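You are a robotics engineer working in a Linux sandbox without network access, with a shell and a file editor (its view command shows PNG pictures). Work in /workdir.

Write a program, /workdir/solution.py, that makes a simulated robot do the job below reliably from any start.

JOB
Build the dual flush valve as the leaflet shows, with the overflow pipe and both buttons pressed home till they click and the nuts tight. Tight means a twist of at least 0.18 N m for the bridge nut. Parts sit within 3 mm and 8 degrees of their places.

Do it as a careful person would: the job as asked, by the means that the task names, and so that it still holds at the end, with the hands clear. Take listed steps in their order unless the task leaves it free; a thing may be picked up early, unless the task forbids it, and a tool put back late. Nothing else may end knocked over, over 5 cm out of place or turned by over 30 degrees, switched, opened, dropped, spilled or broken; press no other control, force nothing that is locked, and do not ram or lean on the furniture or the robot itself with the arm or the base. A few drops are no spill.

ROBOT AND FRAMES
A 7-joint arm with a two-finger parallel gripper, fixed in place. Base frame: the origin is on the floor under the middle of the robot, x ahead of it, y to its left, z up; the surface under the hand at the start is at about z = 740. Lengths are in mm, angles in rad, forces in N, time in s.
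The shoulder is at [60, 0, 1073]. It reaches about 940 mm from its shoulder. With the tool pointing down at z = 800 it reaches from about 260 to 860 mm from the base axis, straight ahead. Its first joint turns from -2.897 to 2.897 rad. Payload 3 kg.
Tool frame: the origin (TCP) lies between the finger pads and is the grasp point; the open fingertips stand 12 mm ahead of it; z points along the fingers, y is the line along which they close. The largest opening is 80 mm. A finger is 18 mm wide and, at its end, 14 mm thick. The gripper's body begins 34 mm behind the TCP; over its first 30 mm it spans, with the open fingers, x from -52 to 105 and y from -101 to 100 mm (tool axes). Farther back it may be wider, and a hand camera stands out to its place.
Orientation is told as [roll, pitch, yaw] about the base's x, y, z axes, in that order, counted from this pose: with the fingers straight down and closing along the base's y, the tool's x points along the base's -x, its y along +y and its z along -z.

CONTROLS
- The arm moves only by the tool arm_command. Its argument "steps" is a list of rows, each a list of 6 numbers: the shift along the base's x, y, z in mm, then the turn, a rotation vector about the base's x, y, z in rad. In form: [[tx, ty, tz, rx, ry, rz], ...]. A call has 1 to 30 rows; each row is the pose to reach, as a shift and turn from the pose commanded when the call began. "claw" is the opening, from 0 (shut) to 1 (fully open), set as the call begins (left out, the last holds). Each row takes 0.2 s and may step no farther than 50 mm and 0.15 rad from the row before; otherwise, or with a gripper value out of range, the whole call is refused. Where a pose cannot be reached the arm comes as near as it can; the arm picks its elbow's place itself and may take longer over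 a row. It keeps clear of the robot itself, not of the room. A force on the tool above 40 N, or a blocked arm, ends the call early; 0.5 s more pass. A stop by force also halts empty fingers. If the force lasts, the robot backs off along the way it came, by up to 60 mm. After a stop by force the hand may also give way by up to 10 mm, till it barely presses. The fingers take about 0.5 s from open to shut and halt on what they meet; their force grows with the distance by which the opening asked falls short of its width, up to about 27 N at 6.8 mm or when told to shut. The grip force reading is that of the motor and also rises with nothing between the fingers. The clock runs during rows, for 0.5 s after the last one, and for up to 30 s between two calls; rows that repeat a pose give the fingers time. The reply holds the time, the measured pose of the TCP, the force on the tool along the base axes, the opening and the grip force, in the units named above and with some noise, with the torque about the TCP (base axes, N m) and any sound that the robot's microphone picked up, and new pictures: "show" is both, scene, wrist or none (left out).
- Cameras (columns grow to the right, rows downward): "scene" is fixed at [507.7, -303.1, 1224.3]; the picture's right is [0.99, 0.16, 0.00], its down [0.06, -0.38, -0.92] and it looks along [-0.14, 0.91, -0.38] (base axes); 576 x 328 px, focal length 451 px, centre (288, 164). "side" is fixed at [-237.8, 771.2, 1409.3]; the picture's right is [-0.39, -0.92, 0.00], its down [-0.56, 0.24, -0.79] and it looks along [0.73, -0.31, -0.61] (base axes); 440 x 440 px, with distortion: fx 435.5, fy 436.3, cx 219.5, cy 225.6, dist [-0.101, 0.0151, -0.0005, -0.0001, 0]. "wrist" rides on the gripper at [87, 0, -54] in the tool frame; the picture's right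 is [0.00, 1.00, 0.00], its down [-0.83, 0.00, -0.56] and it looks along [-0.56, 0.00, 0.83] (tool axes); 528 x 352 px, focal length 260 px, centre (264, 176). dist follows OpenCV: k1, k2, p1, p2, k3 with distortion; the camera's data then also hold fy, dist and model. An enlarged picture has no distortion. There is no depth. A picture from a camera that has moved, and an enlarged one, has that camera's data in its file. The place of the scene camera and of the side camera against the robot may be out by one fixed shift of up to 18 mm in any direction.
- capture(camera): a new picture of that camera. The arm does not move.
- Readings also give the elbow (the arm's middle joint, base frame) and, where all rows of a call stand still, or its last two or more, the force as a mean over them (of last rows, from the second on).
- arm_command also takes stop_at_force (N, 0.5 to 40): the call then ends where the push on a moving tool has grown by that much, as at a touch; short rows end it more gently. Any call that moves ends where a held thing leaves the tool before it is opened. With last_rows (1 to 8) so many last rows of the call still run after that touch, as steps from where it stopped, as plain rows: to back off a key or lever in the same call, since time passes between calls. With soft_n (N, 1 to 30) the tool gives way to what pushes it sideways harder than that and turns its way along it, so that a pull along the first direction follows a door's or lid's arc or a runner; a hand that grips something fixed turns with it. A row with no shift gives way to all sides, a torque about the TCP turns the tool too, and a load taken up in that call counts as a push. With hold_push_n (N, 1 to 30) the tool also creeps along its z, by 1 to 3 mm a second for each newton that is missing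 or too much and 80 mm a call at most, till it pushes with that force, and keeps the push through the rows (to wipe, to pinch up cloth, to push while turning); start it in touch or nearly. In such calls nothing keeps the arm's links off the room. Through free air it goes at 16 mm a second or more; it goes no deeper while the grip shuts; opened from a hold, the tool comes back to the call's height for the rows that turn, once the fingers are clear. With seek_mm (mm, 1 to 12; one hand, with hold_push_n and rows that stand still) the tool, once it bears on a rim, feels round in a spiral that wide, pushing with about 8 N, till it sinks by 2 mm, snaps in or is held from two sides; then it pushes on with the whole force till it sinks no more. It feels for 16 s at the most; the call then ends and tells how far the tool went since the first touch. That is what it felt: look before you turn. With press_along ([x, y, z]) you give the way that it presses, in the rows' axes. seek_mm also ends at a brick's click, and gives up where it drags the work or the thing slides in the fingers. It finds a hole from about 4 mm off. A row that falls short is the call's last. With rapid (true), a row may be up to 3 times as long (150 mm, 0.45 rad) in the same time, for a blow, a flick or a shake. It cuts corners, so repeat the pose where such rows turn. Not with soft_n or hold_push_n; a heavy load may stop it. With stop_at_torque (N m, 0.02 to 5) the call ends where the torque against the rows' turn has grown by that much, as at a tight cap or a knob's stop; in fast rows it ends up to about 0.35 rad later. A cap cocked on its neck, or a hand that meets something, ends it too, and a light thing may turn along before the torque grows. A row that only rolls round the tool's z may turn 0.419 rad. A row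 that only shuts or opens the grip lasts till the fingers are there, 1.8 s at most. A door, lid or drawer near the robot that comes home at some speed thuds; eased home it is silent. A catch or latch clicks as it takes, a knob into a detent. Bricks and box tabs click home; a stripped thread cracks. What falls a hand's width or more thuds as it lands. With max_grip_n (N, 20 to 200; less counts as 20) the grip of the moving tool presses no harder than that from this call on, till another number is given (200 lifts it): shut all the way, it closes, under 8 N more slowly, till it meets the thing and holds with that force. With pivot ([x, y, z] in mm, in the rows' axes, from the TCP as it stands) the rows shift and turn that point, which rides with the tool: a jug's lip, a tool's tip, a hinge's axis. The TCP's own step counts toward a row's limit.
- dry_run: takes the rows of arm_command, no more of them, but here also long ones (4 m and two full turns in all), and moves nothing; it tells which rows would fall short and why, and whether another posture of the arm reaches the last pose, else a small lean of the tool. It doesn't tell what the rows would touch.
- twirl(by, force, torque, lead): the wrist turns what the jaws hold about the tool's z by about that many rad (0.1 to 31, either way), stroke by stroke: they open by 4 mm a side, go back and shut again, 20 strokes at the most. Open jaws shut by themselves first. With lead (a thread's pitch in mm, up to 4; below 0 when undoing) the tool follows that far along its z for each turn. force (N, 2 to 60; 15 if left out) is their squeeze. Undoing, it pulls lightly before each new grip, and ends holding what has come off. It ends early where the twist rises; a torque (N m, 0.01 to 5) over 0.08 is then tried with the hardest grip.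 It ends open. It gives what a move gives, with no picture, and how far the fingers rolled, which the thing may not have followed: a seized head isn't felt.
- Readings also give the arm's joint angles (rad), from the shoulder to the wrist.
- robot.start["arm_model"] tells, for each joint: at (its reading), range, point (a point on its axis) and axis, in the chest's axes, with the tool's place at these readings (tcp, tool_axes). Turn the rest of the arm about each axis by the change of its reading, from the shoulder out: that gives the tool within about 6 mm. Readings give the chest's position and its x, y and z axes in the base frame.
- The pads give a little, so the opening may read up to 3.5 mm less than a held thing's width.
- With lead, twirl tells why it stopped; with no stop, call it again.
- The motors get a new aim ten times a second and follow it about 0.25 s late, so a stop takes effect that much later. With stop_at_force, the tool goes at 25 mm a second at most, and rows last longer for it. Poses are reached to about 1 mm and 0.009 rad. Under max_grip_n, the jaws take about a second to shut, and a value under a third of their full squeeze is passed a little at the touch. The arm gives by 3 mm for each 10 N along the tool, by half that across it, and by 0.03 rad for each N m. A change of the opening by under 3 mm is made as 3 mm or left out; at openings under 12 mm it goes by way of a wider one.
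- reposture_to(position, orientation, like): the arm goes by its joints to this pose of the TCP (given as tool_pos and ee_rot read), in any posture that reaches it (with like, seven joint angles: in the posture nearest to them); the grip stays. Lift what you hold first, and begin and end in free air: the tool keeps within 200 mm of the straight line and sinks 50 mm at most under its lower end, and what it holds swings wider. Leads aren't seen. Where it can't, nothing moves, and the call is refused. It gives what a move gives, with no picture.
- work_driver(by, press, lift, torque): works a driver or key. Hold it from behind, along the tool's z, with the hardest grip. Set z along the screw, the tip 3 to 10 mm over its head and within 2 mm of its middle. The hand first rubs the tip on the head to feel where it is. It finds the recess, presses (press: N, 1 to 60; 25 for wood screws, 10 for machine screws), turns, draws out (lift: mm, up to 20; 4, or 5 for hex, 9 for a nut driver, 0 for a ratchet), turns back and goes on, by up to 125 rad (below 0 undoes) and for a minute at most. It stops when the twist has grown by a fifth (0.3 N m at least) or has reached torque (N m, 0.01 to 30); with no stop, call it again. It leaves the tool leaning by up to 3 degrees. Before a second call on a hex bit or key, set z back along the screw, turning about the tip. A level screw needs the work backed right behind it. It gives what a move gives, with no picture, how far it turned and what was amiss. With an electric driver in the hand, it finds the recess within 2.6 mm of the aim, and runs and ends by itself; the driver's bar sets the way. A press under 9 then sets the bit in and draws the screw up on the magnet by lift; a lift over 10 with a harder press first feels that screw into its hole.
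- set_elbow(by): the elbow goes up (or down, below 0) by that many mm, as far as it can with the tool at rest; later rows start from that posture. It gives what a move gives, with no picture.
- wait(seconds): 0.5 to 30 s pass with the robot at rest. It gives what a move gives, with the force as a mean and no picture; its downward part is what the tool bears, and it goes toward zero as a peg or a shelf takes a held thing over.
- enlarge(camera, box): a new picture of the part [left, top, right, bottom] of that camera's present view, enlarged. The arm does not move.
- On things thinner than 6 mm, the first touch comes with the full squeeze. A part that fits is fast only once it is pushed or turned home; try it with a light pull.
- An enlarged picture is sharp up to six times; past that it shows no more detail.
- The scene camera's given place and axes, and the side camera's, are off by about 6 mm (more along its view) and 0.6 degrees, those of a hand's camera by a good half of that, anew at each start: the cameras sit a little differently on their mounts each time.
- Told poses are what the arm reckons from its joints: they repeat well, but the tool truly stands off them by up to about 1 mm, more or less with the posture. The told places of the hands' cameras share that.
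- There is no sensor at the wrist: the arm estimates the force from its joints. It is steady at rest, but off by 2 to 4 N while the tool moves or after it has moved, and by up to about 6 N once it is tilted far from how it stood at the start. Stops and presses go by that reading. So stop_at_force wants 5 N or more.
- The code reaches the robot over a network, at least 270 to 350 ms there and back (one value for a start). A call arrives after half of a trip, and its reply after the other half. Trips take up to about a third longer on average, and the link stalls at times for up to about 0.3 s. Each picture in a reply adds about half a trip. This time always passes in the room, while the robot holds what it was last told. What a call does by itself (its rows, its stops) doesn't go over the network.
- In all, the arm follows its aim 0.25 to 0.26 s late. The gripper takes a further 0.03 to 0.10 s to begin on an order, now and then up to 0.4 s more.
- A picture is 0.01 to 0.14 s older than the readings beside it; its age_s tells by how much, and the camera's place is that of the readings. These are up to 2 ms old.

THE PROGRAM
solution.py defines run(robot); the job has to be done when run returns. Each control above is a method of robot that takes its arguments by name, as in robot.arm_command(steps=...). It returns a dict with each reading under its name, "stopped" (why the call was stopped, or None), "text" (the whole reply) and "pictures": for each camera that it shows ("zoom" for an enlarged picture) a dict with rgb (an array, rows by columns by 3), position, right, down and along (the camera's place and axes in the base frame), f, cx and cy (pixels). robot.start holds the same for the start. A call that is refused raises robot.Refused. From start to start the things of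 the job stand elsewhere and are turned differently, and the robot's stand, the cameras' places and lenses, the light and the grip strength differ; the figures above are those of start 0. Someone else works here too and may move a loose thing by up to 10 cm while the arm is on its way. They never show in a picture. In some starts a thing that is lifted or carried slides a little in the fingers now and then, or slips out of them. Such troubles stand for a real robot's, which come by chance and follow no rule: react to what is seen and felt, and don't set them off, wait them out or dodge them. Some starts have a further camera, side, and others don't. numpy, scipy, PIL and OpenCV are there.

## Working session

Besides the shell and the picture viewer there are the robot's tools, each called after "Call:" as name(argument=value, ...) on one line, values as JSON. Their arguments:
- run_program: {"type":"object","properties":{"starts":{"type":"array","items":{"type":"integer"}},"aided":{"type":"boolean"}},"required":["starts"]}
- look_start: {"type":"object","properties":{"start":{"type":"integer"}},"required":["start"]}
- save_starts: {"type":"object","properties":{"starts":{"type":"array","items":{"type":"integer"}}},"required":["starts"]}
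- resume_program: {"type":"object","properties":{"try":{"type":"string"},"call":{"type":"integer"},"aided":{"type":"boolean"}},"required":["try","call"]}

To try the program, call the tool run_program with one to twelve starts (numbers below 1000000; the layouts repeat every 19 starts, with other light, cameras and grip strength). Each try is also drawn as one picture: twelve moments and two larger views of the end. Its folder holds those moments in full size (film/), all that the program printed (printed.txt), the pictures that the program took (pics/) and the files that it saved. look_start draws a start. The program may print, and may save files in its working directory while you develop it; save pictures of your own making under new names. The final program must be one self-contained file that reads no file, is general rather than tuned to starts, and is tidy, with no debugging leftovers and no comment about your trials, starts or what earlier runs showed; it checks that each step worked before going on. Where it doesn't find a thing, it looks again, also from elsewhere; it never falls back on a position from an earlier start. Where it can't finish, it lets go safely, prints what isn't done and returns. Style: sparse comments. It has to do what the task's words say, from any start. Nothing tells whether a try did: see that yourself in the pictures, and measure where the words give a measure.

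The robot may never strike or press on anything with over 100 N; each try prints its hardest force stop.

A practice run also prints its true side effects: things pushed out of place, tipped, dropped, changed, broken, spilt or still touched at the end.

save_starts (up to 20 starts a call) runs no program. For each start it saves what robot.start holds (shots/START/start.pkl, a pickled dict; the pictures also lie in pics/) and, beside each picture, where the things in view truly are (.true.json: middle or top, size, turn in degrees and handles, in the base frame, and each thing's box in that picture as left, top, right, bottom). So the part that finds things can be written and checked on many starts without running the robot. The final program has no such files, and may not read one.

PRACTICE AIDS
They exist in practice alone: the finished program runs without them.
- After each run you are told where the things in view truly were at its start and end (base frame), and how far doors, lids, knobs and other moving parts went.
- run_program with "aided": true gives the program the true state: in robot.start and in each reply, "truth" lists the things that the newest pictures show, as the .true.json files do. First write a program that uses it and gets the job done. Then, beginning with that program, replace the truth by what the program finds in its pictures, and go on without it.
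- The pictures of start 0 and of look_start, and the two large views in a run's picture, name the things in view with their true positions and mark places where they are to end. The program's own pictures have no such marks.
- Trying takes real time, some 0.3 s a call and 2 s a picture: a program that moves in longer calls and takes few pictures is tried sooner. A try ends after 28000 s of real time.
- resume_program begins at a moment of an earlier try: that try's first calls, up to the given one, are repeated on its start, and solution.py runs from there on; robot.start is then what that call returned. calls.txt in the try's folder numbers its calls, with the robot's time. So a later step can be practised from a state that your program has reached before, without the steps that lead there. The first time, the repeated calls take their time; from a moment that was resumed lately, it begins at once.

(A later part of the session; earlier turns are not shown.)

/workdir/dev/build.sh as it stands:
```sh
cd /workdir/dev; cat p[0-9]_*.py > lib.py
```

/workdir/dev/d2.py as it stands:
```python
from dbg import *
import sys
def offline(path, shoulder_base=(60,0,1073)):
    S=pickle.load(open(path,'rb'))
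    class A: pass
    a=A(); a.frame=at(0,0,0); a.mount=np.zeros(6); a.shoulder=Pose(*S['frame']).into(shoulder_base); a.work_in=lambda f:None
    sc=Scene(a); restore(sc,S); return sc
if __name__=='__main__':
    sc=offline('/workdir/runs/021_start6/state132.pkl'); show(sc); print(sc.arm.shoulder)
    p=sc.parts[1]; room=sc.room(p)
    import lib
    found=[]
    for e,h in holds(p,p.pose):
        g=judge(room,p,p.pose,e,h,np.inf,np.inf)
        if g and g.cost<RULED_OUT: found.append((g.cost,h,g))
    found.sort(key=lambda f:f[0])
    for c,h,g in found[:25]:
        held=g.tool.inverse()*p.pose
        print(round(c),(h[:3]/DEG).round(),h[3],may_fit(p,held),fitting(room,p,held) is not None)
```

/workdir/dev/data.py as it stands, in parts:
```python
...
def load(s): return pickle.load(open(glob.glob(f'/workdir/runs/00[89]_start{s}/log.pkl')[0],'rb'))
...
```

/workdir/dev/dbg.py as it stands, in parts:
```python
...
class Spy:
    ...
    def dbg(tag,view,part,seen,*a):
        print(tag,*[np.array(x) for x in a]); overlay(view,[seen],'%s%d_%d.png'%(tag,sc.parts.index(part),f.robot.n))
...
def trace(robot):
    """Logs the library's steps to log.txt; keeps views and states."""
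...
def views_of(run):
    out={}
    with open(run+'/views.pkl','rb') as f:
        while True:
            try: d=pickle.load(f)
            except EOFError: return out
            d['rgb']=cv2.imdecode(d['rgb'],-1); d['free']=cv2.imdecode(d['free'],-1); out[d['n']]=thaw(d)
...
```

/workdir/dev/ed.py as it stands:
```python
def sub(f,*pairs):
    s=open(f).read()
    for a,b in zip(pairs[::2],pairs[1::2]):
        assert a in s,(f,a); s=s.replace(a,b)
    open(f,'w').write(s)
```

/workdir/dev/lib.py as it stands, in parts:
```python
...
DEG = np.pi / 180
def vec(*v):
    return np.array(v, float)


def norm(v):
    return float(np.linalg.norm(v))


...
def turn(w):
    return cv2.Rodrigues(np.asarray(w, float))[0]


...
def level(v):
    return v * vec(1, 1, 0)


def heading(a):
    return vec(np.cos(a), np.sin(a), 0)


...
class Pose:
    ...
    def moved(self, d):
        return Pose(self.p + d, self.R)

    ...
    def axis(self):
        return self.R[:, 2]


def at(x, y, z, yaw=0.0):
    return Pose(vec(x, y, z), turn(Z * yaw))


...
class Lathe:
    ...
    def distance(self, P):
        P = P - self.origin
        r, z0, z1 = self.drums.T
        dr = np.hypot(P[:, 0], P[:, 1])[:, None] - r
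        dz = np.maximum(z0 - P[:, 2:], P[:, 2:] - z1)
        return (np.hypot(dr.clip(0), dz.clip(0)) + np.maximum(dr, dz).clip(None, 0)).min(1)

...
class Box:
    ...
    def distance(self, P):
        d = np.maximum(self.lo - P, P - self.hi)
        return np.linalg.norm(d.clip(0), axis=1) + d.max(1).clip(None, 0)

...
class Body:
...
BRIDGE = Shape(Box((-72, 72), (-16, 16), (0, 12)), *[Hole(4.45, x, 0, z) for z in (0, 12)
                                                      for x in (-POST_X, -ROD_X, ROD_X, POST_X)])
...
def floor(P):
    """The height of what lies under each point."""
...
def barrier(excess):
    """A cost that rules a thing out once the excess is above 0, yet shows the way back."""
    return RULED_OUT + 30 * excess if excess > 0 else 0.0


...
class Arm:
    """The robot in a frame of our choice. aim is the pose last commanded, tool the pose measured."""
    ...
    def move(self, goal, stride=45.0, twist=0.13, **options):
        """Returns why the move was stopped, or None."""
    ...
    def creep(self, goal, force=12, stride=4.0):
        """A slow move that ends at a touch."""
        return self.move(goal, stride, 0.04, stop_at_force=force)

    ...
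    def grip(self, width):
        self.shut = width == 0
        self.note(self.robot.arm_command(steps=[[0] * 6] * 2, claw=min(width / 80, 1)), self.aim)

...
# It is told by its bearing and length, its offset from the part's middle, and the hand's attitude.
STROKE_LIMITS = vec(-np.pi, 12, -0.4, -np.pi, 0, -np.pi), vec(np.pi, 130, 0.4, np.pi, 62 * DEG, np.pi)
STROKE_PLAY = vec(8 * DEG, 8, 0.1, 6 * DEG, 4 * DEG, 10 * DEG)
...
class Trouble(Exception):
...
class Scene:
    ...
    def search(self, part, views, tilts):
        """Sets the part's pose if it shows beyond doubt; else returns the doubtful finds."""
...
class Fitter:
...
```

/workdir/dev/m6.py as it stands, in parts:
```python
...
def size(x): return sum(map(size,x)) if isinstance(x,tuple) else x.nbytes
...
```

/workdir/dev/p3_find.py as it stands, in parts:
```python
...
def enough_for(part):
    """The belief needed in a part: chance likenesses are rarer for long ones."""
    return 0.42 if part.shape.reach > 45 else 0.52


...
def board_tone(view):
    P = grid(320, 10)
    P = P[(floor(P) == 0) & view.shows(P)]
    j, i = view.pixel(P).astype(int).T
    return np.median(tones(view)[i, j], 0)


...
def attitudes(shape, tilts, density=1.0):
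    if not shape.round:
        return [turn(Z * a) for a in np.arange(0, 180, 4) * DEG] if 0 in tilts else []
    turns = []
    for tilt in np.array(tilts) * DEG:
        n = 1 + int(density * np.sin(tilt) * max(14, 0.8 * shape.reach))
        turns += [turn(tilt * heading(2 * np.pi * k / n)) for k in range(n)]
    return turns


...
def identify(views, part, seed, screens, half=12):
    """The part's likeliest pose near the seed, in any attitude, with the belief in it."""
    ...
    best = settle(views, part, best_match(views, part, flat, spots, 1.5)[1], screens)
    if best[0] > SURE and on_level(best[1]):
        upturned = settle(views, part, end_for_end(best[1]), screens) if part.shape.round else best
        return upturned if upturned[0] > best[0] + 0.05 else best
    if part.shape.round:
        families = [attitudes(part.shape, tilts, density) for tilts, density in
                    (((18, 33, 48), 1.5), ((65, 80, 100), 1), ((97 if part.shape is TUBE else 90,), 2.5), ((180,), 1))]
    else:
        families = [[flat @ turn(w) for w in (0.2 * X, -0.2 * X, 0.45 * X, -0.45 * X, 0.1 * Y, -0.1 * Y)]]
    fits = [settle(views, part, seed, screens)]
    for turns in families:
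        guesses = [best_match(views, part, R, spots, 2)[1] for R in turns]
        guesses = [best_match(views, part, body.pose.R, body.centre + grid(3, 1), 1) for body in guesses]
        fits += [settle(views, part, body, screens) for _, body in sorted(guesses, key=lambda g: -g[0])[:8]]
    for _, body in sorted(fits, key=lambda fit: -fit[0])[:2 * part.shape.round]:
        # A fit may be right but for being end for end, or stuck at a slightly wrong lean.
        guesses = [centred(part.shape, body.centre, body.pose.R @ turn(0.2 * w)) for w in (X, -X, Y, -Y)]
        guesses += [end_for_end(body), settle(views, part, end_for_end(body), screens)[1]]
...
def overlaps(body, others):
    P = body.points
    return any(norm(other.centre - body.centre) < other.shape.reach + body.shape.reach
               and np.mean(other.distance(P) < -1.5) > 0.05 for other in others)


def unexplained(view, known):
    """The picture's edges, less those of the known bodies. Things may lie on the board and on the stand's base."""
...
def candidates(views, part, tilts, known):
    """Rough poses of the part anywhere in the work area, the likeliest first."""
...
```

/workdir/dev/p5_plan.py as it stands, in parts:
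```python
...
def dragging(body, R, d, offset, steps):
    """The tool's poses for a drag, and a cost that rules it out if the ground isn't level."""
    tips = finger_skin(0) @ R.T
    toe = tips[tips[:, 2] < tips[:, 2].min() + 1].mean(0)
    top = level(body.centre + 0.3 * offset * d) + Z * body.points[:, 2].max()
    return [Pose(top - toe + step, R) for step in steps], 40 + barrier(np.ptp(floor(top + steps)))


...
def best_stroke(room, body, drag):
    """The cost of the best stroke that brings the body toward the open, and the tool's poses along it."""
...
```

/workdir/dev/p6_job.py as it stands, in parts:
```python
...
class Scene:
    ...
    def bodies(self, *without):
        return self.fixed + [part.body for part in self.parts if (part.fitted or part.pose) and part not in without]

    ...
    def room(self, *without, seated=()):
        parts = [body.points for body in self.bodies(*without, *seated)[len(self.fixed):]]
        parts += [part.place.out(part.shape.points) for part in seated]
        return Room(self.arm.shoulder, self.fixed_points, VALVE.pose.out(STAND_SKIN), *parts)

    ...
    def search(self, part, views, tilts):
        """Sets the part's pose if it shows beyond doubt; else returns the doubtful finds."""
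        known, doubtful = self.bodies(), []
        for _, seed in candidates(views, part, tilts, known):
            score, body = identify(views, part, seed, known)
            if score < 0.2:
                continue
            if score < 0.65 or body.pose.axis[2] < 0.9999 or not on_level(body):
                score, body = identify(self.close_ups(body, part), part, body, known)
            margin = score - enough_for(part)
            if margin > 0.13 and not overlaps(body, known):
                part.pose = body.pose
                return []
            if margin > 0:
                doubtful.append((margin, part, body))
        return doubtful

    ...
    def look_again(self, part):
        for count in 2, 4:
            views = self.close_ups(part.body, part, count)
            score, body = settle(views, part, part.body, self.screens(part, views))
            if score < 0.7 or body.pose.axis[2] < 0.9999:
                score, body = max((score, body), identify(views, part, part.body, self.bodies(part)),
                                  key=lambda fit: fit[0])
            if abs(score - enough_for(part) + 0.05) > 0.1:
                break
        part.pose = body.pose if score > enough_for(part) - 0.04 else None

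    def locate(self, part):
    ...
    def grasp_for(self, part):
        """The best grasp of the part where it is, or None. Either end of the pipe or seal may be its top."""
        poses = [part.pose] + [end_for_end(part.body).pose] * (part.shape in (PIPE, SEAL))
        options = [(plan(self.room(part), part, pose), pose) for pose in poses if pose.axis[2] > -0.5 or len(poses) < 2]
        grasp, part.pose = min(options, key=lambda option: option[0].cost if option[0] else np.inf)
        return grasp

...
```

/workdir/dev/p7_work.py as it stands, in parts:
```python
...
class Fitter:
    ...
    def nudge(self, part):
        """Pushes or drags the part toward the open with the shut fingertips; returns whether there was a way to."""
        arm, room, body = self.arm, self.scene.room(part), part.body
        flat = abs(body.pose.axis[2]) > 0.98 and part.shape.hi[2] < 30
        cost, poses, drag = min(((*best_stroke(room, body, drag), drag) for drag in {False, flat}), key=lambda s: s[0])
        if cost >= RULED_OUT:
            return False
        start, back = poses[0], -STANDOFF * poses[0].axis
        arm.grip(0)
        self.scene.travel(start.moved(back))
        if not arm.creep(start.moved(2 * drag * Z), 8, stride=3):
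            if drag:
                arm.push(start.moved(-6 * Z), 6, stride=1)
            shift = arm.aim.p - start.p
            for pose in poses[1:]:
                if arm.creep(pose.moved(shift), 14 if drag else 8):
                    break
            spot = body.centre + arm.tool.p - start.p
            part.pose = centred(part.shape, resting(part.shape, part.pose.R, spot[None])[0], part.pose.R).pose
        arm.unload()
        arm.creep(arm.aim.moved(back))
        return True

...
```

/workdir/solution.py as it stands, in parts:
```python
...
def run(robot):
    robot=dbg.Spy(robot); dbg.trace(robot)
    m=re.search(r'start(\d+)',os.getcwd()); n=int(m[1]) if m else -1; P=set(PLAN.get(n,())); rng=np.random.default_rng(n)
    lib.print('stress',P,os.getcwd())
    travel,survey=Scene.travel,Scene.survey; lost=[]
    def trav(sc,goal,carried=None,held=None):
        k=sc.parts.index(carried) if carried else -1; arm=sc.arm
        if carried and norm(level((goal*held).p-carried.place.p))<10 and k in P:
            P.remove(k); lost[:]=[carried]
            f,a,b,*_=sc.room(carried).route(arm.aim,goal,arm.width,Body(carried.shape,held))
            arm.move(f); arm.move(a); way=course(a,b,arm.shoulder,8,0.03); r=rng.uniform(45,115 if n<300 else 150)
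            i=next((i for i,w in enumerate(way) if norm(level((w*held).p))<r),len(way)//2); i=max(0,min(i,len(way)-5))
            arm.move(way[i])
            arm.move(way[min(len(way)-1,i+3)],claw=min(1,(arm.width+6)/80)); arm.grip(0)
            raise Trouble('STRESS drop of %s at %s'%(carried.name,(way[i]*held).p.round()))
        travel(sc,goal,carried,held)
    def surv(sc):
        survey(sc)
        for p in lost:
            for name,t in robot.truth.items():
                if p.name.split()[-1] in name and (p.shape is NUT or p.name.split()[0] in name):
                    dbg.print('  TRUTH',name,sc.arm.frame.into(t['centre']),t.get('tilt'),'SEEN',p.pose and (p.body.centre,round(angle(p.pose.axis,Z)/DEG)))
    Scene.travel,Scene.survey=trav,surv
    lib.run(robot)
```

```bash
cd /workdir/dev; cat > /tmp/e7.py <<'EOF'
import sys; sys.path.insert(0,'/workdir/dev')
from ed import sub
sub('p3_find.py','return 0.42 if part.shape.reach > 45 else 0.52','return 0.40 if part.shape.reach > 45 else 0.45',
'''        return [turn(Z * a) for a in np.arange(0, 180, 4) * DEG] if 0 in tilts else []
''','''        return [turn(Z * yaw * DEG) @ turn(X * tilt * DEG)
                for tilt in tilts for yaw in range(0, 360 if tilt % 90 else 180, 4)]
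''',
'''        families = [[flat @ turn(w) for w in (0.2 * X, -0.2 * X, 0.45 * X, -0.45 * X, 0.1 * Y, -0.1 * Y)]]
''','''        families = [[flat @ turn(side * w) for w in (0.2 * X, 0.45 * X, np.pi / 2 * X, 0.1 * Y) for side in (1, -1)]]
''',
'''    P = body.points
    return any(norm(other.centre - body.centre) < other.shape.reach + body.shape.reach
               and np.mean(other.distance(P) < -1.5) > 0.05 for other in others)
''','''    P = body.points
    if body.shape.reach < 25:
        P = np.vstack([P, (P + body.centre) / 2])
    return any(norm(other.centre - body.centre) < other.shape.reach + body.shape.reach
               and np.mean(other.distance(P) < -1.5) > 0.05 for other in others)
''')
sub('p6_job.py','''            margin = score - enough_for(part)
            if margin > 0.13 and not overlaps(body, known):
                part.pose = body.pose
                return []
            if margin > 0:
                doubtful.append((margin, part, body))
''','''            merit = score / enough_for(part)
            if merit > 1.4 and not overlaps(body, known):
                part.pose = body.pose
                return []
            if merit > 1:
                doubtful.append((merit, part, body))
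''','''            if abs(score - enough_for(part) + 0.05) > 0.1:
                break
        part.pose = body.pose if score > enough_for(part) - 0.04 else None
''','''            if not 0.7 < score / enough_for(part) < 1.2:
                break
        part.pose = body.pose if score > 0.95 * enough_for(part) else None
''')
sub('p5_plan.py','''    """The tool's poses for a drag, and a cost that rules it out if the ground isn't level."""
''','''    """The tool's poses for a drag, and a cost that rules it out if the ground isn't level.
    What stands on its edge is dragged crosswise, so that it falls flat."""
''','''    return [Pose(top - toe + step, R) for step in steps], 40 + barrier(np.ptp(floor(top + steps)))
''','''    askew = norm(level(body.pose.axis)) - abs(d @ body.pose.axis)
    return [Pose(top - toe + step, R) for step in steps], 40 + 500 * askew + barrier(np.ptp(floor(top + steps)))
''')
sub('p7_work.py','''        flat = abs(body.pose.axis[2]) > 0.98 and part.shape.hi[2] < 30
        cost, poses, drag = min(((*best_stroke(room, body, drag), drag) for drag in {False, flat}), key=lambda s: s[0])
''','''        flat = abs(body.pose.axis[2]) > 0.98 and part.shape.hi[2] < 30
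        on_edge = abs(body.pose.axis[2]) < 0.3 and part.shape is BRIDGE
        strokes = [(*best_stroke(room, body, drag), drag) for drag in {on_edge, on_edge or flat}]
        cost, poses, drag = min(strokes, key=lambda stroke: stroke[0])
''')
EOF
python3 /tmp/e7.py; sh build.sh; cat > d18.py <<'EOF'
from d2 import *
run='/workdir/runs/034_start306'; V=views_of(run); sc=offline(run+'/state779.pkl'); p=sc.parts[6]; sc.parts[8].pose=None
pan=[v for n,v in V.items() if 779<n<830 and v.size[0]>600 or 779<n<830 and v.size[1]>400]; print([(v.n,v.size) for v in pan]); t0=time.time()
for v in pan: v.white=board_tone(v)
for tilts in (0,),(35,90):
    for s,seed in candidates(pan,p,tilts,sc.bodies()):
        b,body=identify(pan,p,seed,sc.bodies()); print(tilts,'%.2f %.2f'%(s,b),body.centre,body.pose.axis,round(time.time()-t0))
        if b>.4: p.pose=body.pose
print(sc.grasp_for(p)); c,r=best_stroke(sc.room(p),p.body,True); print(c,r[0].p,r[-1].p,r[0].axis,round(time.time()-t0))
b=Body(sc.parts[11].shape,at(-56,0,14.6)); print(overlaps(b,sc.bodies()), [ (q.name,round(q.shape.reach)) for q in sc.parts])
EOF
python3 d18.py
```

```text
[(787, array([1056,  572])), (795, array([1056,  572])), (803, array([1056,  572])), (810, array([1056,  572])), (818, array([1056,  572])), (827, array([1056,  572]))]
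(0,) 0.46 0.65 [ 33.82 -82.24  15.06] [-0.17  0.99 -0.  ] 10
(0,) 0.45 0.12 [ 34.33 -81.37   7.94] [-0.09  0.34  0.94] 14
(0,) 0.36 0.10 [152.04  71.66   9.96] [ 0.05 -0.21  0.98] 17
(0,) 0.35 0.09 [ 13.9  -73.05  15.5 ] [-0.01 -1.    0.  ] 21
(35, 90) 0.44 0.07 [-79.96  68.8   23.39] [ 0.06 -0.16  0.98] 33
(35, 90) 0.43 0.08 [-45.25  69.35  24.55] [-0.11  0.01  0.99] 36
(35, 90) 0.42 0.10 [-354.41   22.44    2.34] [-0.47 -0.    0.88] 37
(35, 90) 0.41 0.18 [-366.11   47.4     6.92] [ 1.    0.05 -0.02] 37
None
162.45822294526255 [ 39.69 -81.85  43.58] [ 37.73 -70.01  43.58] [ 0.05  0.02 -1.  ] 59
True [('flush seal', 37), ('lift tube', 50), ('ballast ring', 27), ('large float', 38), ('small float', 31), ('overflow pipe', 55), ('valve bridge', 74), ('left bridge nut', 21), ('right bridge nut', 21), ('green push rod', 30), ('blue push rod', 30), ('small button', 17), ('large button', 22)]
```

```bash
cd /workdir/dev; python3 - <<'EOF'
from ed import sub
sub('p5_plan.py','STROKE_LIMITS = vec(-np.pi, 12,','STROKE_LIMITS = vec(-np.pi, 20,')
EOF
sh build.sh; cp lib.py ../solution_backup_v5.py; cat > stress2.py <<'EOF'
import sys,os,re; sys.path.insert(0,'/workdir/dev')
import dbg, lib
from lib import *
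PLAN={402:(2,7,11),403:(3,9,12),404:(0,5,8),405:(1,6,10),406:(4,7,9),407:(5,6,11)}
def run(robot):
    robot=dbg.Spy(robot); dbg.trace(robot)
    m=re.search(r'start(\d+)',os.getcwd()); n=int(m[1]) if m else -1; P=set(PLAN.get(n,())); rng=np.random.default_rng(n)
    lib.print('stress',P,os.getcwd())
    push,enter=Arm.push,Fitter.enter
    def weak(arm,goal,force,**k):
        return push(arm,goal,6 if n in (400,401) and force in (27,33) else force,**k)
    def ent(f,tool):
        k=f.scene.parts.index(f.load.part); arm=f.arm
        if k in P:
            P.remove(k); d=heading(rng.uniform(0,7))*rng.uniform(0,3)
            arm.move(arm.aim.moved(d-Z*rng.uniform(5,17))); arm.move(arm.aim,claw=min(1,(arm.width+6)/80)); arm.grip(arm.width+3); arm.creep(arm.aim.moved(25*Z)); arm.grip(0)
            f.load.held=f.load.held
            raise Trouble('STRESS drop of %s over its place, off by %.1f'%(f.load.part.name,norm(d)))
        return enter(f,tool)
    Arm.push,Fitter.enter=weak,ent
    lib.run(robot)
EOF
python3 - <<'EOF'
from ed import sub
sub('stress2.py',"arm.creep(arm.aim.moved(25*Z)); arm.grip(0)\n            f.load.held=f.load.held\n","arm.creep(arm.aim.moved(55*Z)); arm.grip(0)\n")
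EOF
cp stress2.py ../solution.py
```

```text
(no output)
```

Call:
run_program(starts=[400,401,402,403,404,405,406,407], aided=true)

```text
start 400: the program ran to its end; ended at 1898 s after 1030 calls; force stops 0; side effects: none; picture: runs/035_start400/film.png
truly, at the start (base frame, mm): flush seal middle [190.0, 699.0, 761.0], turned -45.0 degrees; lift tube middle [201.0, 848.0, 756.0], turned 130.0 degrees; ballast ring middle [104.0, 650.0, 754.0], turned -76.0 degrees; large float middle [120.0, 479.0, 762.0], turned 74.0 degrees; small float middle [-9.0, 568.0, 757.0], turned -157.0 degrees; valve bridge middle [281.0, 322.0, 755.0], turned 126.0 degrees; green push rod middle [478.0, 363.0, 777.0], turned 139.0 degrees; blue push rod middle [209.0, 764.0, 768.0], turned -52.0 degrees; overflow pipe middle [48.0, 748.0, 801.0], turned -45.0 degrees; bridge nut middle [275.0, 452.0, 756.0], turned 158.0 degrees; small flush button middle [436.0, 551.0, 751.0], turned -35.0 degrees; bridge nut middle [61.0, 519.0, 756.0], turned -120.0 degrees; large flush button middle [514.0, 412.0, 756.0], turned -132.0 degrees; flush valve stand middle [276.0, 587.0, 831.0], turned -45.0 degrees; apricot towel middle [535.0, 201.0, 759.0], its own corners [[410.0, 203.0, 747.0], [543.0, 77.0, 747.0], [659.0, 211.0, 792.0], [542.0, 338.0, 747.0]], 30% lying open; towel basket middle [540.0, 207.0, 757.0], turned -45.0 degrees
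truly, at the end (base frame, mm): flush seal middle [268.0, 579.0, 825.0], turned 34.0 degrees; lift tube middle [267.0, 578.0, 867.0], turned -39.0 degrees; ballast ring middle [104.0, 650.0, 754.0], turned -76.0 degrees; large float middle [120.0, 479.0, 762.0], turned 74.0 degrees; small float middle [-9.0, 568.0, 757.0], turned -157.0 degrees; valve bridge middle [281.0, 322.0, 755.0], turned 126.0 degrees; green push rod middle [478.0, 363.0, 777.0], turned 139.0 degrees; blue push rod middle [209.0, 764.0, 768.0], turned -52.0 degrees; overflow pipe middle [48.0, 748.0, 801.0], turned -45.0 degrees; bridge nut middle [275.0, 452.0, 756.0], turned 158.0 degrees; small flush button middle [436.0, 551.0, 751.0], turned -35.0 degrees; bridge nut middle [61.0, 519.0, 756.0], turned -120.0 degrees; large flush button middle [514.0, 412.0, 756.0], turned -132.0 degrees; flush valve stand middle [276.0, 587.0, 831.0], turned -45.0 degrees; flush valve board middle [228.0, 540.0, 758.0], turned -45.0 degrees; flush valve leaflet middle [489.0, 744.0, 873.0], turned -34.0 degrees
stress set() /workdir/runs/035_start400
Setback: the lift tube isn't on the stand.
Setback: the lift tube is nowhere to be seen.
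Setback: the lift tube isn't on the stand.
Setback: the lift tube is nowhere to be seen.
Setback: the lift tube isn't on the stand.
Setback: the lift tube is nowhere to be seen.
Setback: the lift tube isn't on the stand.
Setback: the lift tube is nowhere to be seen.
Stopped: the lift tube isn't on the stand.
Not in place: lift tube, ballast ring, large float, small float, overflow pipe, valve bridge, left bridge nut, right bridge nut, green push rod, blue push rod, small button, large button.

start 401: the program ran to its end; ended at 1674 s after 949 calls; force stops 0; side effects: none; picture: runs/035_start401/film.png
truly, at the start (base frame, mm): flush seal middle [437.0, 663.0, 761.0], turned -45.0 degrees; lift tube middle [395.0, 751.0, 789.0], turned -110.0 degrees; ballast ring middle [570.0, 378.0, 754.0], turned 96.0 degrees; large float middle [234.0, 614.0, 762.0], turned 106.0 degrees; small float middle [359.0, 621.0, 759.0], turned -45.0 degrees; valve bridge middle [460.0, 342.0, 755.0], turned -51.0 degrees; green push rod middle [636.0, 332.0, 777.0], turned -17.0 degrees; blue push rod middle [474.0, 449.0, 777.0], turned 153.0 degrees; overflow pipe middle [296.0, 713.0, 801.0], turned -45.0 degrees; bridge nut middle [369.0, 513.0, 756.0], turned -5.0 degrees; small flush button middle [631.0, 484.0, 756.0], turned 145.0 degrees; bridge nut middle [509.0, 251.0, 754.0], turned -50.0 degrees; large flush button middle [658.0, 528.0, 754.0], turned -28.0 degrees
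truly, at the end (base frame, mm): flush seal middle [515.0, 543.0, 828.0], turned -34.0 degrees; lift tube middle [515.0, 543.0, 871.0], turned -68.0 degrees; ballast ring middle [570.0, 378.0, 754.0], turned 96.0 degrees; large float middle [234.0, 614.0, 762.0], turned 106.0 degrees; small float middle [359.0, 621.0, 759.0], turned -45.0 degrees; valve bridge middle [460.0, 342.0, 755.0], turned -51.0 degrees; green push rod middle [636.0, 332.0, 777.0], turned -17.0 degrees; blue push rod middle [474.0, 449.0, 777.0], turned 153.0 degrees; overflow pipe middle [296.0, 713.0, 801.0], turned -45.0 degrees; bridge nut middle [369.0, 513.0, 756.0], turned -5.0 degrees; small flush button middle [631.0, 484.0, 756.0], turned 145.0 degrees; bridge nut middle [509.0, 251.0, 754.0], turned -50.0 degrees; large flush button middle [658.0, 529.0, 754.0], turned -28.0 degrees; flush valve stand middle [523.0, 552.0, 831.0], turned -45.0 degrees; flush valve board middle [476.0, 504.0, 758.0], turned -45.0 degrees; flush valve leaflet middle [674.0, 742.0, 873.0], turned -51.0 degrees
stress set() /workdir/runs/035_start401
Setback: the lift tube isn't on the stand.
Setback: the lift tube is nowhere to be seen.
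Setback: the lift tube isn't on the stand.
Setback: the lift tube is nowhere to be seen.
Setback: the lift tube isn't on the stand.
Setback: the lift tube is nowhere to be seen.
Setback: the lift tube isn't on the stand.
Setback: the lift tube is nowhere to be seen.
Stopped: the lift tube isn't on the stand.
Not in place: lift tube, ballast ring, large float, small float, overflow pipe, valve bridge, left bridge nut, right bridge nut, green push rod, blue push rod, small button, large button.

start 402: the program ran to its end; ended at 1171 s after 895 calls; force stops 0; side effects: none; picture: runs/035_start402/film.png
truly, at the start (base frame, mm): flush seal middle [472.0, 628.0, 761.0], turned -45.0 degrees; lift tube middle [535.0, 385.0, 789.0], turned 50.0 degrees; ballast ring middle [307.0, 499.0, 754.0], turned 170.0 degrees; large float middle [329.0, 573.0, 762.0], turned 51.0 degrees; small float middle [418.0, 713.0, 759.0], turned 32.0 degrees; valve bridge middle [590.0, 276.0, 755.0], turned 138.0 degrees; green push rod middle [386.0, 417.0, 777.0], turned -101.0 degrees; blue push rod middle [663.0, 284.0, 777.0], turned -169.0 degrees; overflow pipe middle [331.0, 677.0, 801.0], turned -45.0 degrees; bridge nut middle [746.0, 422.0, 756.0], turned -178.0 degrees; small flush button middle [342.0, 447.0, 756.0], turned 72.0 degrees; bridge nut middle [407.0, 511.0, 756.0], turned 116.0 degrees; large flush button middle [745.0, 337.0, 756.0], turned 169.0 degrees; flush valve board middle [511.0, 469.0, 758.0], turned -45.0 degrees; flush valve stand middle [559.0, 516.0, 831.0], turned -45.0 degrees
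truly, at the end (base frame, mm): flush seal middle [551.0, 508.0, 781.0], turned -34.0 degrees; lift tube middle [550.0, 508.0, 824.0], turned 76.0 degrees; ballast ring middle [553.0, 512.0, 863.0], turned 160.0 degrees; large float middle [329.0, 573.0, 762.0], turned 51.0 degrees; small float middle [418.0, 713.0, 759.0], turned 32.0 degrees; valve bridge middle [590.0, 276.0, 755.0], turned 138.0 degrees; green push rod middle [386.0, 417.0, 777.0], turned -101.0 degrees; blue push rod middle [663.0, 284.0, 777.0], turned -169.0 degrees; overflow pipe middle [331.0, 677.0, 801.0], turned -45.0 degrees; bridge nut middle [746.0, 422.0, 756.0], turned -178.0 degrees; small flush button middle [342.0, 447.0, 756.0], turned 72.0 degrees; bridge nut middle [407.0, 511.0, 756.0], turned 115.0 degrees; large flush button middle [745.0, 337.0, 756.0], turned 169.0 degrees; flush valve leaflet middle [689.0, 744.0, 873.0], turned -39.0 degrees; flush valve stand middle [559.0, 516.0, 831.0], turned -45.0 degrees; small red t-shirt middle [201.0, 817.0, 774.0], its own corners (two of the hem, then the upper outer ends) [[231.0, 802.0, 753.0], [218.0, 825.0, 745.0], [220.0, 919.0, 745.0], [149.0, 727.0, 746.0]], the middle of its top edge [158.0, 836.0, 746.0], 21% lying open
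stress {2, 11, 7} /workdir/runs/035_start402
Setback: STRESS drop of ballast ring over its place, off by 2.6.
Setback: the ballast ring isn't on the stand.
Setback: the ballast ring is nowhere to be seen.
Setback: the ballast ring isn't on the stand.
Setback: the ballast ring is nowhere to be seen.
Setback: the ballast ring isn't on the stand.
Setback: the ballast ring is nowhere to be seen.
Setback: the ballast ring isn't on the stand.
Stopped: the ballast ring is nowhere to be seen.
Not in place: ballast ring, large float, small float, overflow pipe, valve bridge, left bridge nut, right bridge nut, green push rod, blue push rod, small button, large button.

start 403: the program ran to its end; ended at 2044 s after 1011 calls; force stops 0; side effects: none; picture: runs/035_start403/film.png
truly, at the start (base frame, mm): flush seal middle [437.0, 593.0, 761.0], turned -45.0 degrees; lift tube middle [299.0, 414.0, 789.0], turned 130.0 degrees; ballast ring middle [389.0, 669.0, 754.0], turned 160.0 degrees; large float middle [250.0, 540.0, 762.0], turned -45.0 degrees; small float middle [405.0, 422.0, 759.0], turned 33.0 degrees; valve bridge middle [530.0, 252.0, 755.0], turned 127.0 degrees; green push rod middle [596.0, 373.0, 777.0], turned -3.0 degrees; blue push rod middle [680.0, 467.0, 749.0], turned 131.0 degrees; overflow pipe middle [296.0, 642.0, 801.0], turned -45.0 degrees; bridge nut middle [577.0, 146.0, 756.0], turned -129.0 degrees; small flush button middle [641.0, 220.0, 756.0], turned 14.0 degrees; bridge nut middle [470.0, 399.0, 756.0], turned -137.0 degrees; large flush button middle [686.0, 245.0, 756.0], turned 28.0 degrees; flush valve board middle [476.0, 433.0, 758.0], turned -45.0 degrees; flush valve stand middle [523.0,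 481.0, 831.0], turned -45.0 degrees; flush valve leaflet middle [630.0, 676.0, 873.0], turned -43.0 degrees
truly, at the end (base frame, mm): flush seal middle [515.0, 472.0, 781.0], turned -32.0 degrees; lift tube middle [514.0, 472.0, 824.0], turned 138.0 degrees; ballast ring middle [514.0, 471.0, 794.0], turned -166.0 degrees; large float middle [514.0, 472.0, 813.0], turned -151.0 degrees; small float middle [514.0, 472.0, 836.0], turned 56.0 degrees; valve bridge middle [515.0, 472.0, 890.0], turned 135.0 degrees; green push rod middle [503.0, 485.0, 898.0], turned -20.0 degrees; blue push rod middle [527.0, 460.0, 898.0], turned -153.0 degrees; overflow pipe middle [552.0, 508.0, 818.0], turned -94.0 degrees; bridge nut middle [554.0, 432.0, 903.0], turned -158.0 degrees; small flush button middle [503.0, 485.0, 925.0], turned 125.0 degrees; bridge nut middle [475.0, 511.0, 903.0], turned -68.0 degrees; large flush button middle [527.0, 460.0, 925.0], turned 162.0 degrees; flush valve stand middle [523.0, 480.0, 831.0], turned -45.0 degrees; flush valve board middle [476.0, 434.0, 758.0], turned -45.0 degrees; flush valve leaflet middle [631.0, 676.0, 873.0], turned -43.0 degrees
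stress {9, 3, 12} /workdir/runs/035_start403
Setback: STRESS drop of large float over its place, off by 2.8.
Setback: the large float isn't on the stand.
Setback: the right bridge nut isn't where it was.
Setback: STRESS drop of green push rod over its place, off by 1.8.
Setback: STRESS drop of large button over its place, off by 2.6.
The valve is built.

start 404: the program ran to its end; ended at 1998 s after 1096 calls; force stops 0; side effects: none; picture: runs/035_start404/film.png
truly, at the start (base frame, mm): flush seal middle [472.0, 557.0, 761.0], turned -45.0 degrees; lift tube middle [396.0, 591.0, 789.0], turned -171.0 degrees; ballast ring middle [267.0, 480.0, 754.0], turned 148.0 degrees; large float middle [393.0, 321.0, 762.0], turned -104.0 degrees; small float middle [321.0, 382.0, 757.0], turned -88.0 degrees; valve bridge middle [578.0, 197.0, 755.0], turned -45.0 degrees; green push rod middle [542.0, 623.0, 748.0], turned 142.0 degrees; blue push rod middle [745.0, 216.0, 777.0], turned -168.0 degrees; overflow pipe middle [331.0, 607.0, 801.0], turned -45.0 degrees; bridge nut middle [585.0, 281.0, 756.0], turned -45.0 degrees; small flush button middle [448.0, 493.0, 756.0], turned 106.0 degrees; bridge nut middle [644.0, 330.0, 756.0], turned -120.0 degrees; large flush button middle [769.0, 265.0, 756.0], turned -126.0 degrees
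truly, at the end (base frame, mm): flush seal middle [551.0, 438.0, 781.0], turned -81.0 degrees; lift tube middle [551.0, 437.0, 824.0], turned 162.0 degrees; ballast ring middle [551.0, 438.0, 794.0], turned 147.0 degrees; large float middle [551.0, 437.0, 813.0], turned -97.0 degrees; small float middle [551.0, 437.0, 836.0], turned 162.0 degrees; valve bridge middle [579.0, 197.0, 755.0], turned -45.0 degrees; green push rod middle [542.0, 623.0, 748.0], turned 142.0 degrees; blue push rod middle [745.0, 216.0, 777.0], turned -168.0 degrees; overflow pipe middle [604.0, 499.0, 820.0], turned -72.0 degrees; bridge nut middle [586.0, 282.0, 756.0], turned -45.0 degrees; small flush button middle [448.0, 493.0, 756.0], turned 106.0 degrees; bridge nut middle [644.0, 331.0, 756.0], turned -120.0 degrees; large flush button middle [769.0, 265.0, 756.0], turned -126.0 degrees; flush valve stand middle [559.0, 446.0, 831.0], turned -45.0 degrees; flush valve leaflet middle [698.0, 655.0, 873.0], turned -58.0 degrees; flush valve board middle [511.0, 398.0, 758.0], turned -45.0 degrees
stress {0, 8, 5} /workdir/runs/035_start404
Setback: STRESS drop of flush seal over its place, off by 1.4.
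Setback: the arm stopped on its way: stopped in row 4: the held thing left the tool; the commanded pose is now the measured one.
Setback: STRESS drop of overflow pipe over its place, off by 1.2.
Setback: the overflow pipe isn't on the stand.
Setback: the overflow pipe is nowhere to be seen.
Setback: the overflow pipe isn't on the stand.
Setback: the overflow pipe is nowhere to be seen.
Setback: the overflow pipe isn't on the stand.
Setback: the overflow pipe is nowhere to be seen.
Stopped: the overflow pipe isn't on the stand.
Not in place: overflow pipe, valve bridge, left bridge nut, right bridge nut, green push rod, blue push rod, small button, large button.

start 405: the program ran to its end; ended at 1634 s after 928 calls; force stops 0; side effects: none; picture: runs/035_start405/film.png
truly, at the start (base frame, mm): flush seal middle [402.0, 699.0, 761.0], turned -45.0 degrees; lift tube middle [367.0, 779.0, 789.0], turned -91.0 degrees; ballast ring middle [374.0, 544.0, 754.0], turned 113.0 degrees; large float middle [193.0, 602.0, 762.0], turned -166.0 degrees; small float middle [293.0, 666.0, 759.0], turned 30.0 degrees; valve bridge middle [453.0, 370.0, 755.0], turned 131.0 degrees; green push rod middle [504.0, 285.0, 777.0], turned 140.0 degrees; blue push rod middle [347.0, 436.0, 777.0], turned 49.0 degrees; overflow pipe middle [260.0, 748.0, 801.0], turned -45.0 degrees; bridge nut middle [711.0, 384.0, 756.0], turned -159.0 degrees; small flush button middle [605.0, 337.0, 756.0], turned 159.0 degrees; bridge nut middle [669.0, 419.0, 756.0], turned -116.0 degrees; large flush button middle [603.0, 457.0, 756.0], turned 50.0 degrees
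truly, at the end (base frame, mm): flush seal middle [480.0, 579.0, 826.0], turned -146.0 degrees; lift tube middle [480.0, 577.0, 869.0], turned -40.0 degrees; ballast ring middle [374.0, 544.0, 754.0], turned 113.0 degrees; large float middle [193.0, 602.0, 762.0], turned -165.0 degrees; small float middle [293.0, 666.0, 759.0], turned 30.0 degrees; valve bridge middle [453.0, 370.0, 755.0], turned 131.0 degrees; green push rod middle [504.0, 285.0, 777.0], turned 140.0 degrees; blue push rod middle [347.0, 436.0, 777.0], turned 49.0 degrees; overflow pipe middle [260.0, 748.0, 801.0], turned -45.0 degrees; bridge nut middle [711.0, 384.0, 756.0], turned -158.0 degrees; small flush button middle [605.0, 337.0, 756.0], turned 159.0 degrees; bridge nut middle [669.0, 419.0, 756.0], turned -116.0 degrees; large flush button middle [603.0, 458.0, 756.0], turned 50.0 degrees; apricot towel middle [747.0, 201.0, 759.0], its own corners [[622.0, 204.0, 747.0], [755.0, 77.0, 747.0], [871.0, 211.0, 792.0], [754.0, 338.0, 747.0]], 30% lying open; towel basket middle [752.0, 207.0, 757.0], turned -45.0 degrees; flush valve board middle [441.0, 540.0, 758.0], turned -45.0 degrees
stress {1, 10, 6} /workdir/runs/035_start405
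Setback: STRESS drop of lift tube over its place, off by 0.6.
Setback: the lift tube isn't on the stand.
Setback: the lift tube is nowhere to be seen.
Setback: the lift tube isn't on the stand.
Setback: the lift tube is nowhere to be seen.
Setback: the lift tube isn't on the stand.
Setback: the lift tube is nowhere to be seen.
Setback: the lift tube isn't on the stand.
Stopped: the lift tube is nowhere to be seen.
Not in place: lift tube, ballast ring, large float, small float, overflow pipe, valve bridge, left bridge nut, right bridge nut, green push rod, blue push rod, small button, large button.

start 406: the program ran to its end; ended at 2544 s after 1193 calls; force stops 0; side effects: none; picture: runs/035_start406/film.png
truly, at the start (base frame, mm): flush seal middle [728.0, 160.0, 761.0], turned -90.0 degrees; lift tube middle [718.0, 244.0, 789.0], turned 83.0 degrees; ballast ring middle [517.0, 203.0, 754.0], turned 135.0 degrees; large float middle [560.0, 70.0, 762.0], turned -133.0 degrees; small float middle [636.0, 145.0, 759.0], turned 104.0 degrees; valve bridge middle [548.0, -170.0, 755.0], turned -90.0 degrees; green push rod middle [497.0, -81.0, 768.0], turned -176.0 degrees; blue push rod middle [627.0, -95.0, 777.0], turned -73.0 degrees; overflow pipe middle [663.0, 295.0, 801.0], turned -90.0 degrees; bridge nut middle [665.0, -294.0, 756.0], turned 101.0 degrees; small flush button middle [602.0, -168.0, 756.0], turned -70.0 degrees; bridge nut middle [662.0, -172.0, 756.0], turned -113.0 degrees; large flush button middle [496.0, -249.0, 753.0], turned 126.0 degrees; flush valve board middle [643.0, 20.0, 758.0], turned -90.0 degrees; flush valve stand middle [710.0, 20.0, 831.0], turned -90.0 degrees
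truly, at the end (base frame, mm): flush seal middle [699.0, 20.0, 781.0], turned -75.0 degrees; lift tube middle [699.0, 20.0, 824.0], turned 116.0 degrees; ballast ring middle [699.0, 21.0, 794.0], turned 127.0 degrees; large float middle [699.0, 20.0, 813.0], turned -121.0 degrees; small float middle [699.0, 21.0, 836.0], turned 73.0 degrees; valve bridge middle [699.0, 20.0, 890.0], turned -90.0 degrees; green push rod middle [699.0, 37.0, 898.0], turned -177.0 degrees; blue push rod middle [699.0, 3.0, 898.0], turned -38.0 degrees; overflow pipe middle [750.0, 20.0, 818.0], turned -128.0 degrees; bridge nut middle [698.0, -36.0, 903.0], turned -81.0 degrees; small flush button middle [699.0, 37.0, 925.0], turned -35.0 degrees; bridge nut middle [699.0, 76.0, 903.0], turned 175.0 degrees; large flush button middle [699.0, 3.0, 925.0], turned 7.0 degrees; flush valve stand middle [710.0, 20.0, 831.0], turned -90.0 degrees; flush valve board middle [643.0, 20.0, 758.0], turned -90.0 degrees; flush valve leaflet middle [916.0, 8.0, 873.0], turned -89.0 degrees
stress {9, 4, 7} /workdir/runs/035_start406
Setback: STRESS drop of small float over its place, off by 0.2.
Setback: STRESS drop of left bridge nut over its place, off by 3.0.
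Setback: the left bridge nut isn't on the stand.
Setback: STRESS drop of green push rod over its place, off by 2.7.
The valve is built.

start 407: the program ran to its end; ended at 3355 s after 1651 calls; force stops 0; side effects: flush button0 on the floor; picture: runs/035_start407/film.png
truly, at the start (base frame, mm): flush seal middle [331.0, 628.0, 761.0], turned -45.0 degrees; lift tube middle [252.0, 693.0, 789.0], turned 158.0 degrees; ballast ring middle [257.0, 500.0, 754.0], turned 138.0 degrees; large float middle [190.0, 583.0, 762.0], turned -69.0 degrees; small float middle [238.0, 429.0, 759.0], turned -155.0 degrees; valve bridge middle [388.0, 333.0, 755.0], turned -48.0 degrees; green push rod middle [557.0, 453.0, 777.0], turned -28.0 degrees; blue push rod middle [629.0, 293.0, 777.0], turned -34.0 degrees; overflow pipe middle [190.0, 677.0, 801.0], turned -45.0 degrees; bridge nut middle [298.0, 558.0, 756.0], turned 77.0 degrees; small flush button middle [399.0, 399.0, 756.0], turned -153.0 degrees; bridge nut middle [511.0, 271.0, 756.0], turned 137.0 degrees; large flush button middle [453.0, 363.0, 756.0], turned -9.0 degrees; apricot towel middle [676.0, 130.0, 759.0], its own corners [[551.0, 133.0, 747.0], [684.0, 6.0, 747.0], [800.0, 140.0, 792.0], [683.0, 268.0, 747.0]], 30% lying open; flush valve board middle [370.0, 469.0, 758.0], turned -45.0 degrees; towel basket middle [681.0, 136.0, 757.0], turned -45.0 degrees
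truly, at the end (base frame, mm): flush seal middle [409.0, 508.0, 781.0], turned -31.0 degrees; lift tube middle [409.0, 507.0, 824.0], turned -154.0 degrees; ballast ring middle [409.0, 507.0, 794.0], turned 131.0 degrees; large float middle [408.0, 508.0, 813.0], turned -82.0 degrees; small float middle [408.0, 507.0, 836.0], turned -158.0 degrees; valve bridge middle [409.0, 508.0, 890.0], turned -44.0 degrees; green push rod middle [398.0, 520.0, 898.0], turned 8.0 degrees; blue push rod middle [421.0, 496.0, 898.0], turned 79.0 degrees; overflow pipe middle [446.0, 545.0, 818.0], turned -97.0 degrees; bridge nut middle [448.0, 468.0, 903.0], turned 65.0 degrees; small flush button middle [-864.0, 447.0, 11.0], turned -21.0 degrees; bridge nut middle [369.0, 548.0, 903.0], turned -165.0 degrees; large flush button middle [453.0, 363.0, 756.0], turned -9.0 degrees; flush valve stand middle [417.0, 516.0, 831.0], turned -45.0 degrees; flush valve board middle [370.0, 469.0, 758.0], turned -45.0 degrees; flush valve leaflet middle [629.0, 626.0, 873.0], turned -42.0 degrees
stress {11, 5, 6} /workdir/runs/035_start407
Setback: STRESS drop of overflow pipe over its place, off by 0.8.
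Setback: STRESS drop of valve bridge over its place, off by 0.2.
Setback: STRESS drop of small button over its place, off by 2.5.
Setback: the small button isn't on the stand.
Setback: the small button is nowhere to be seen.
Setback: the small button isn't on the stand.
Setback: the small button is nowhere to be seen.
Setback: the small button isn't on the stand.
Setback: the small button is nowhere to be seen.
Setback: the small button isn't on the stand.
Stopped: the small button is nowhere to be seen.
Not in place: small button, large button.
```

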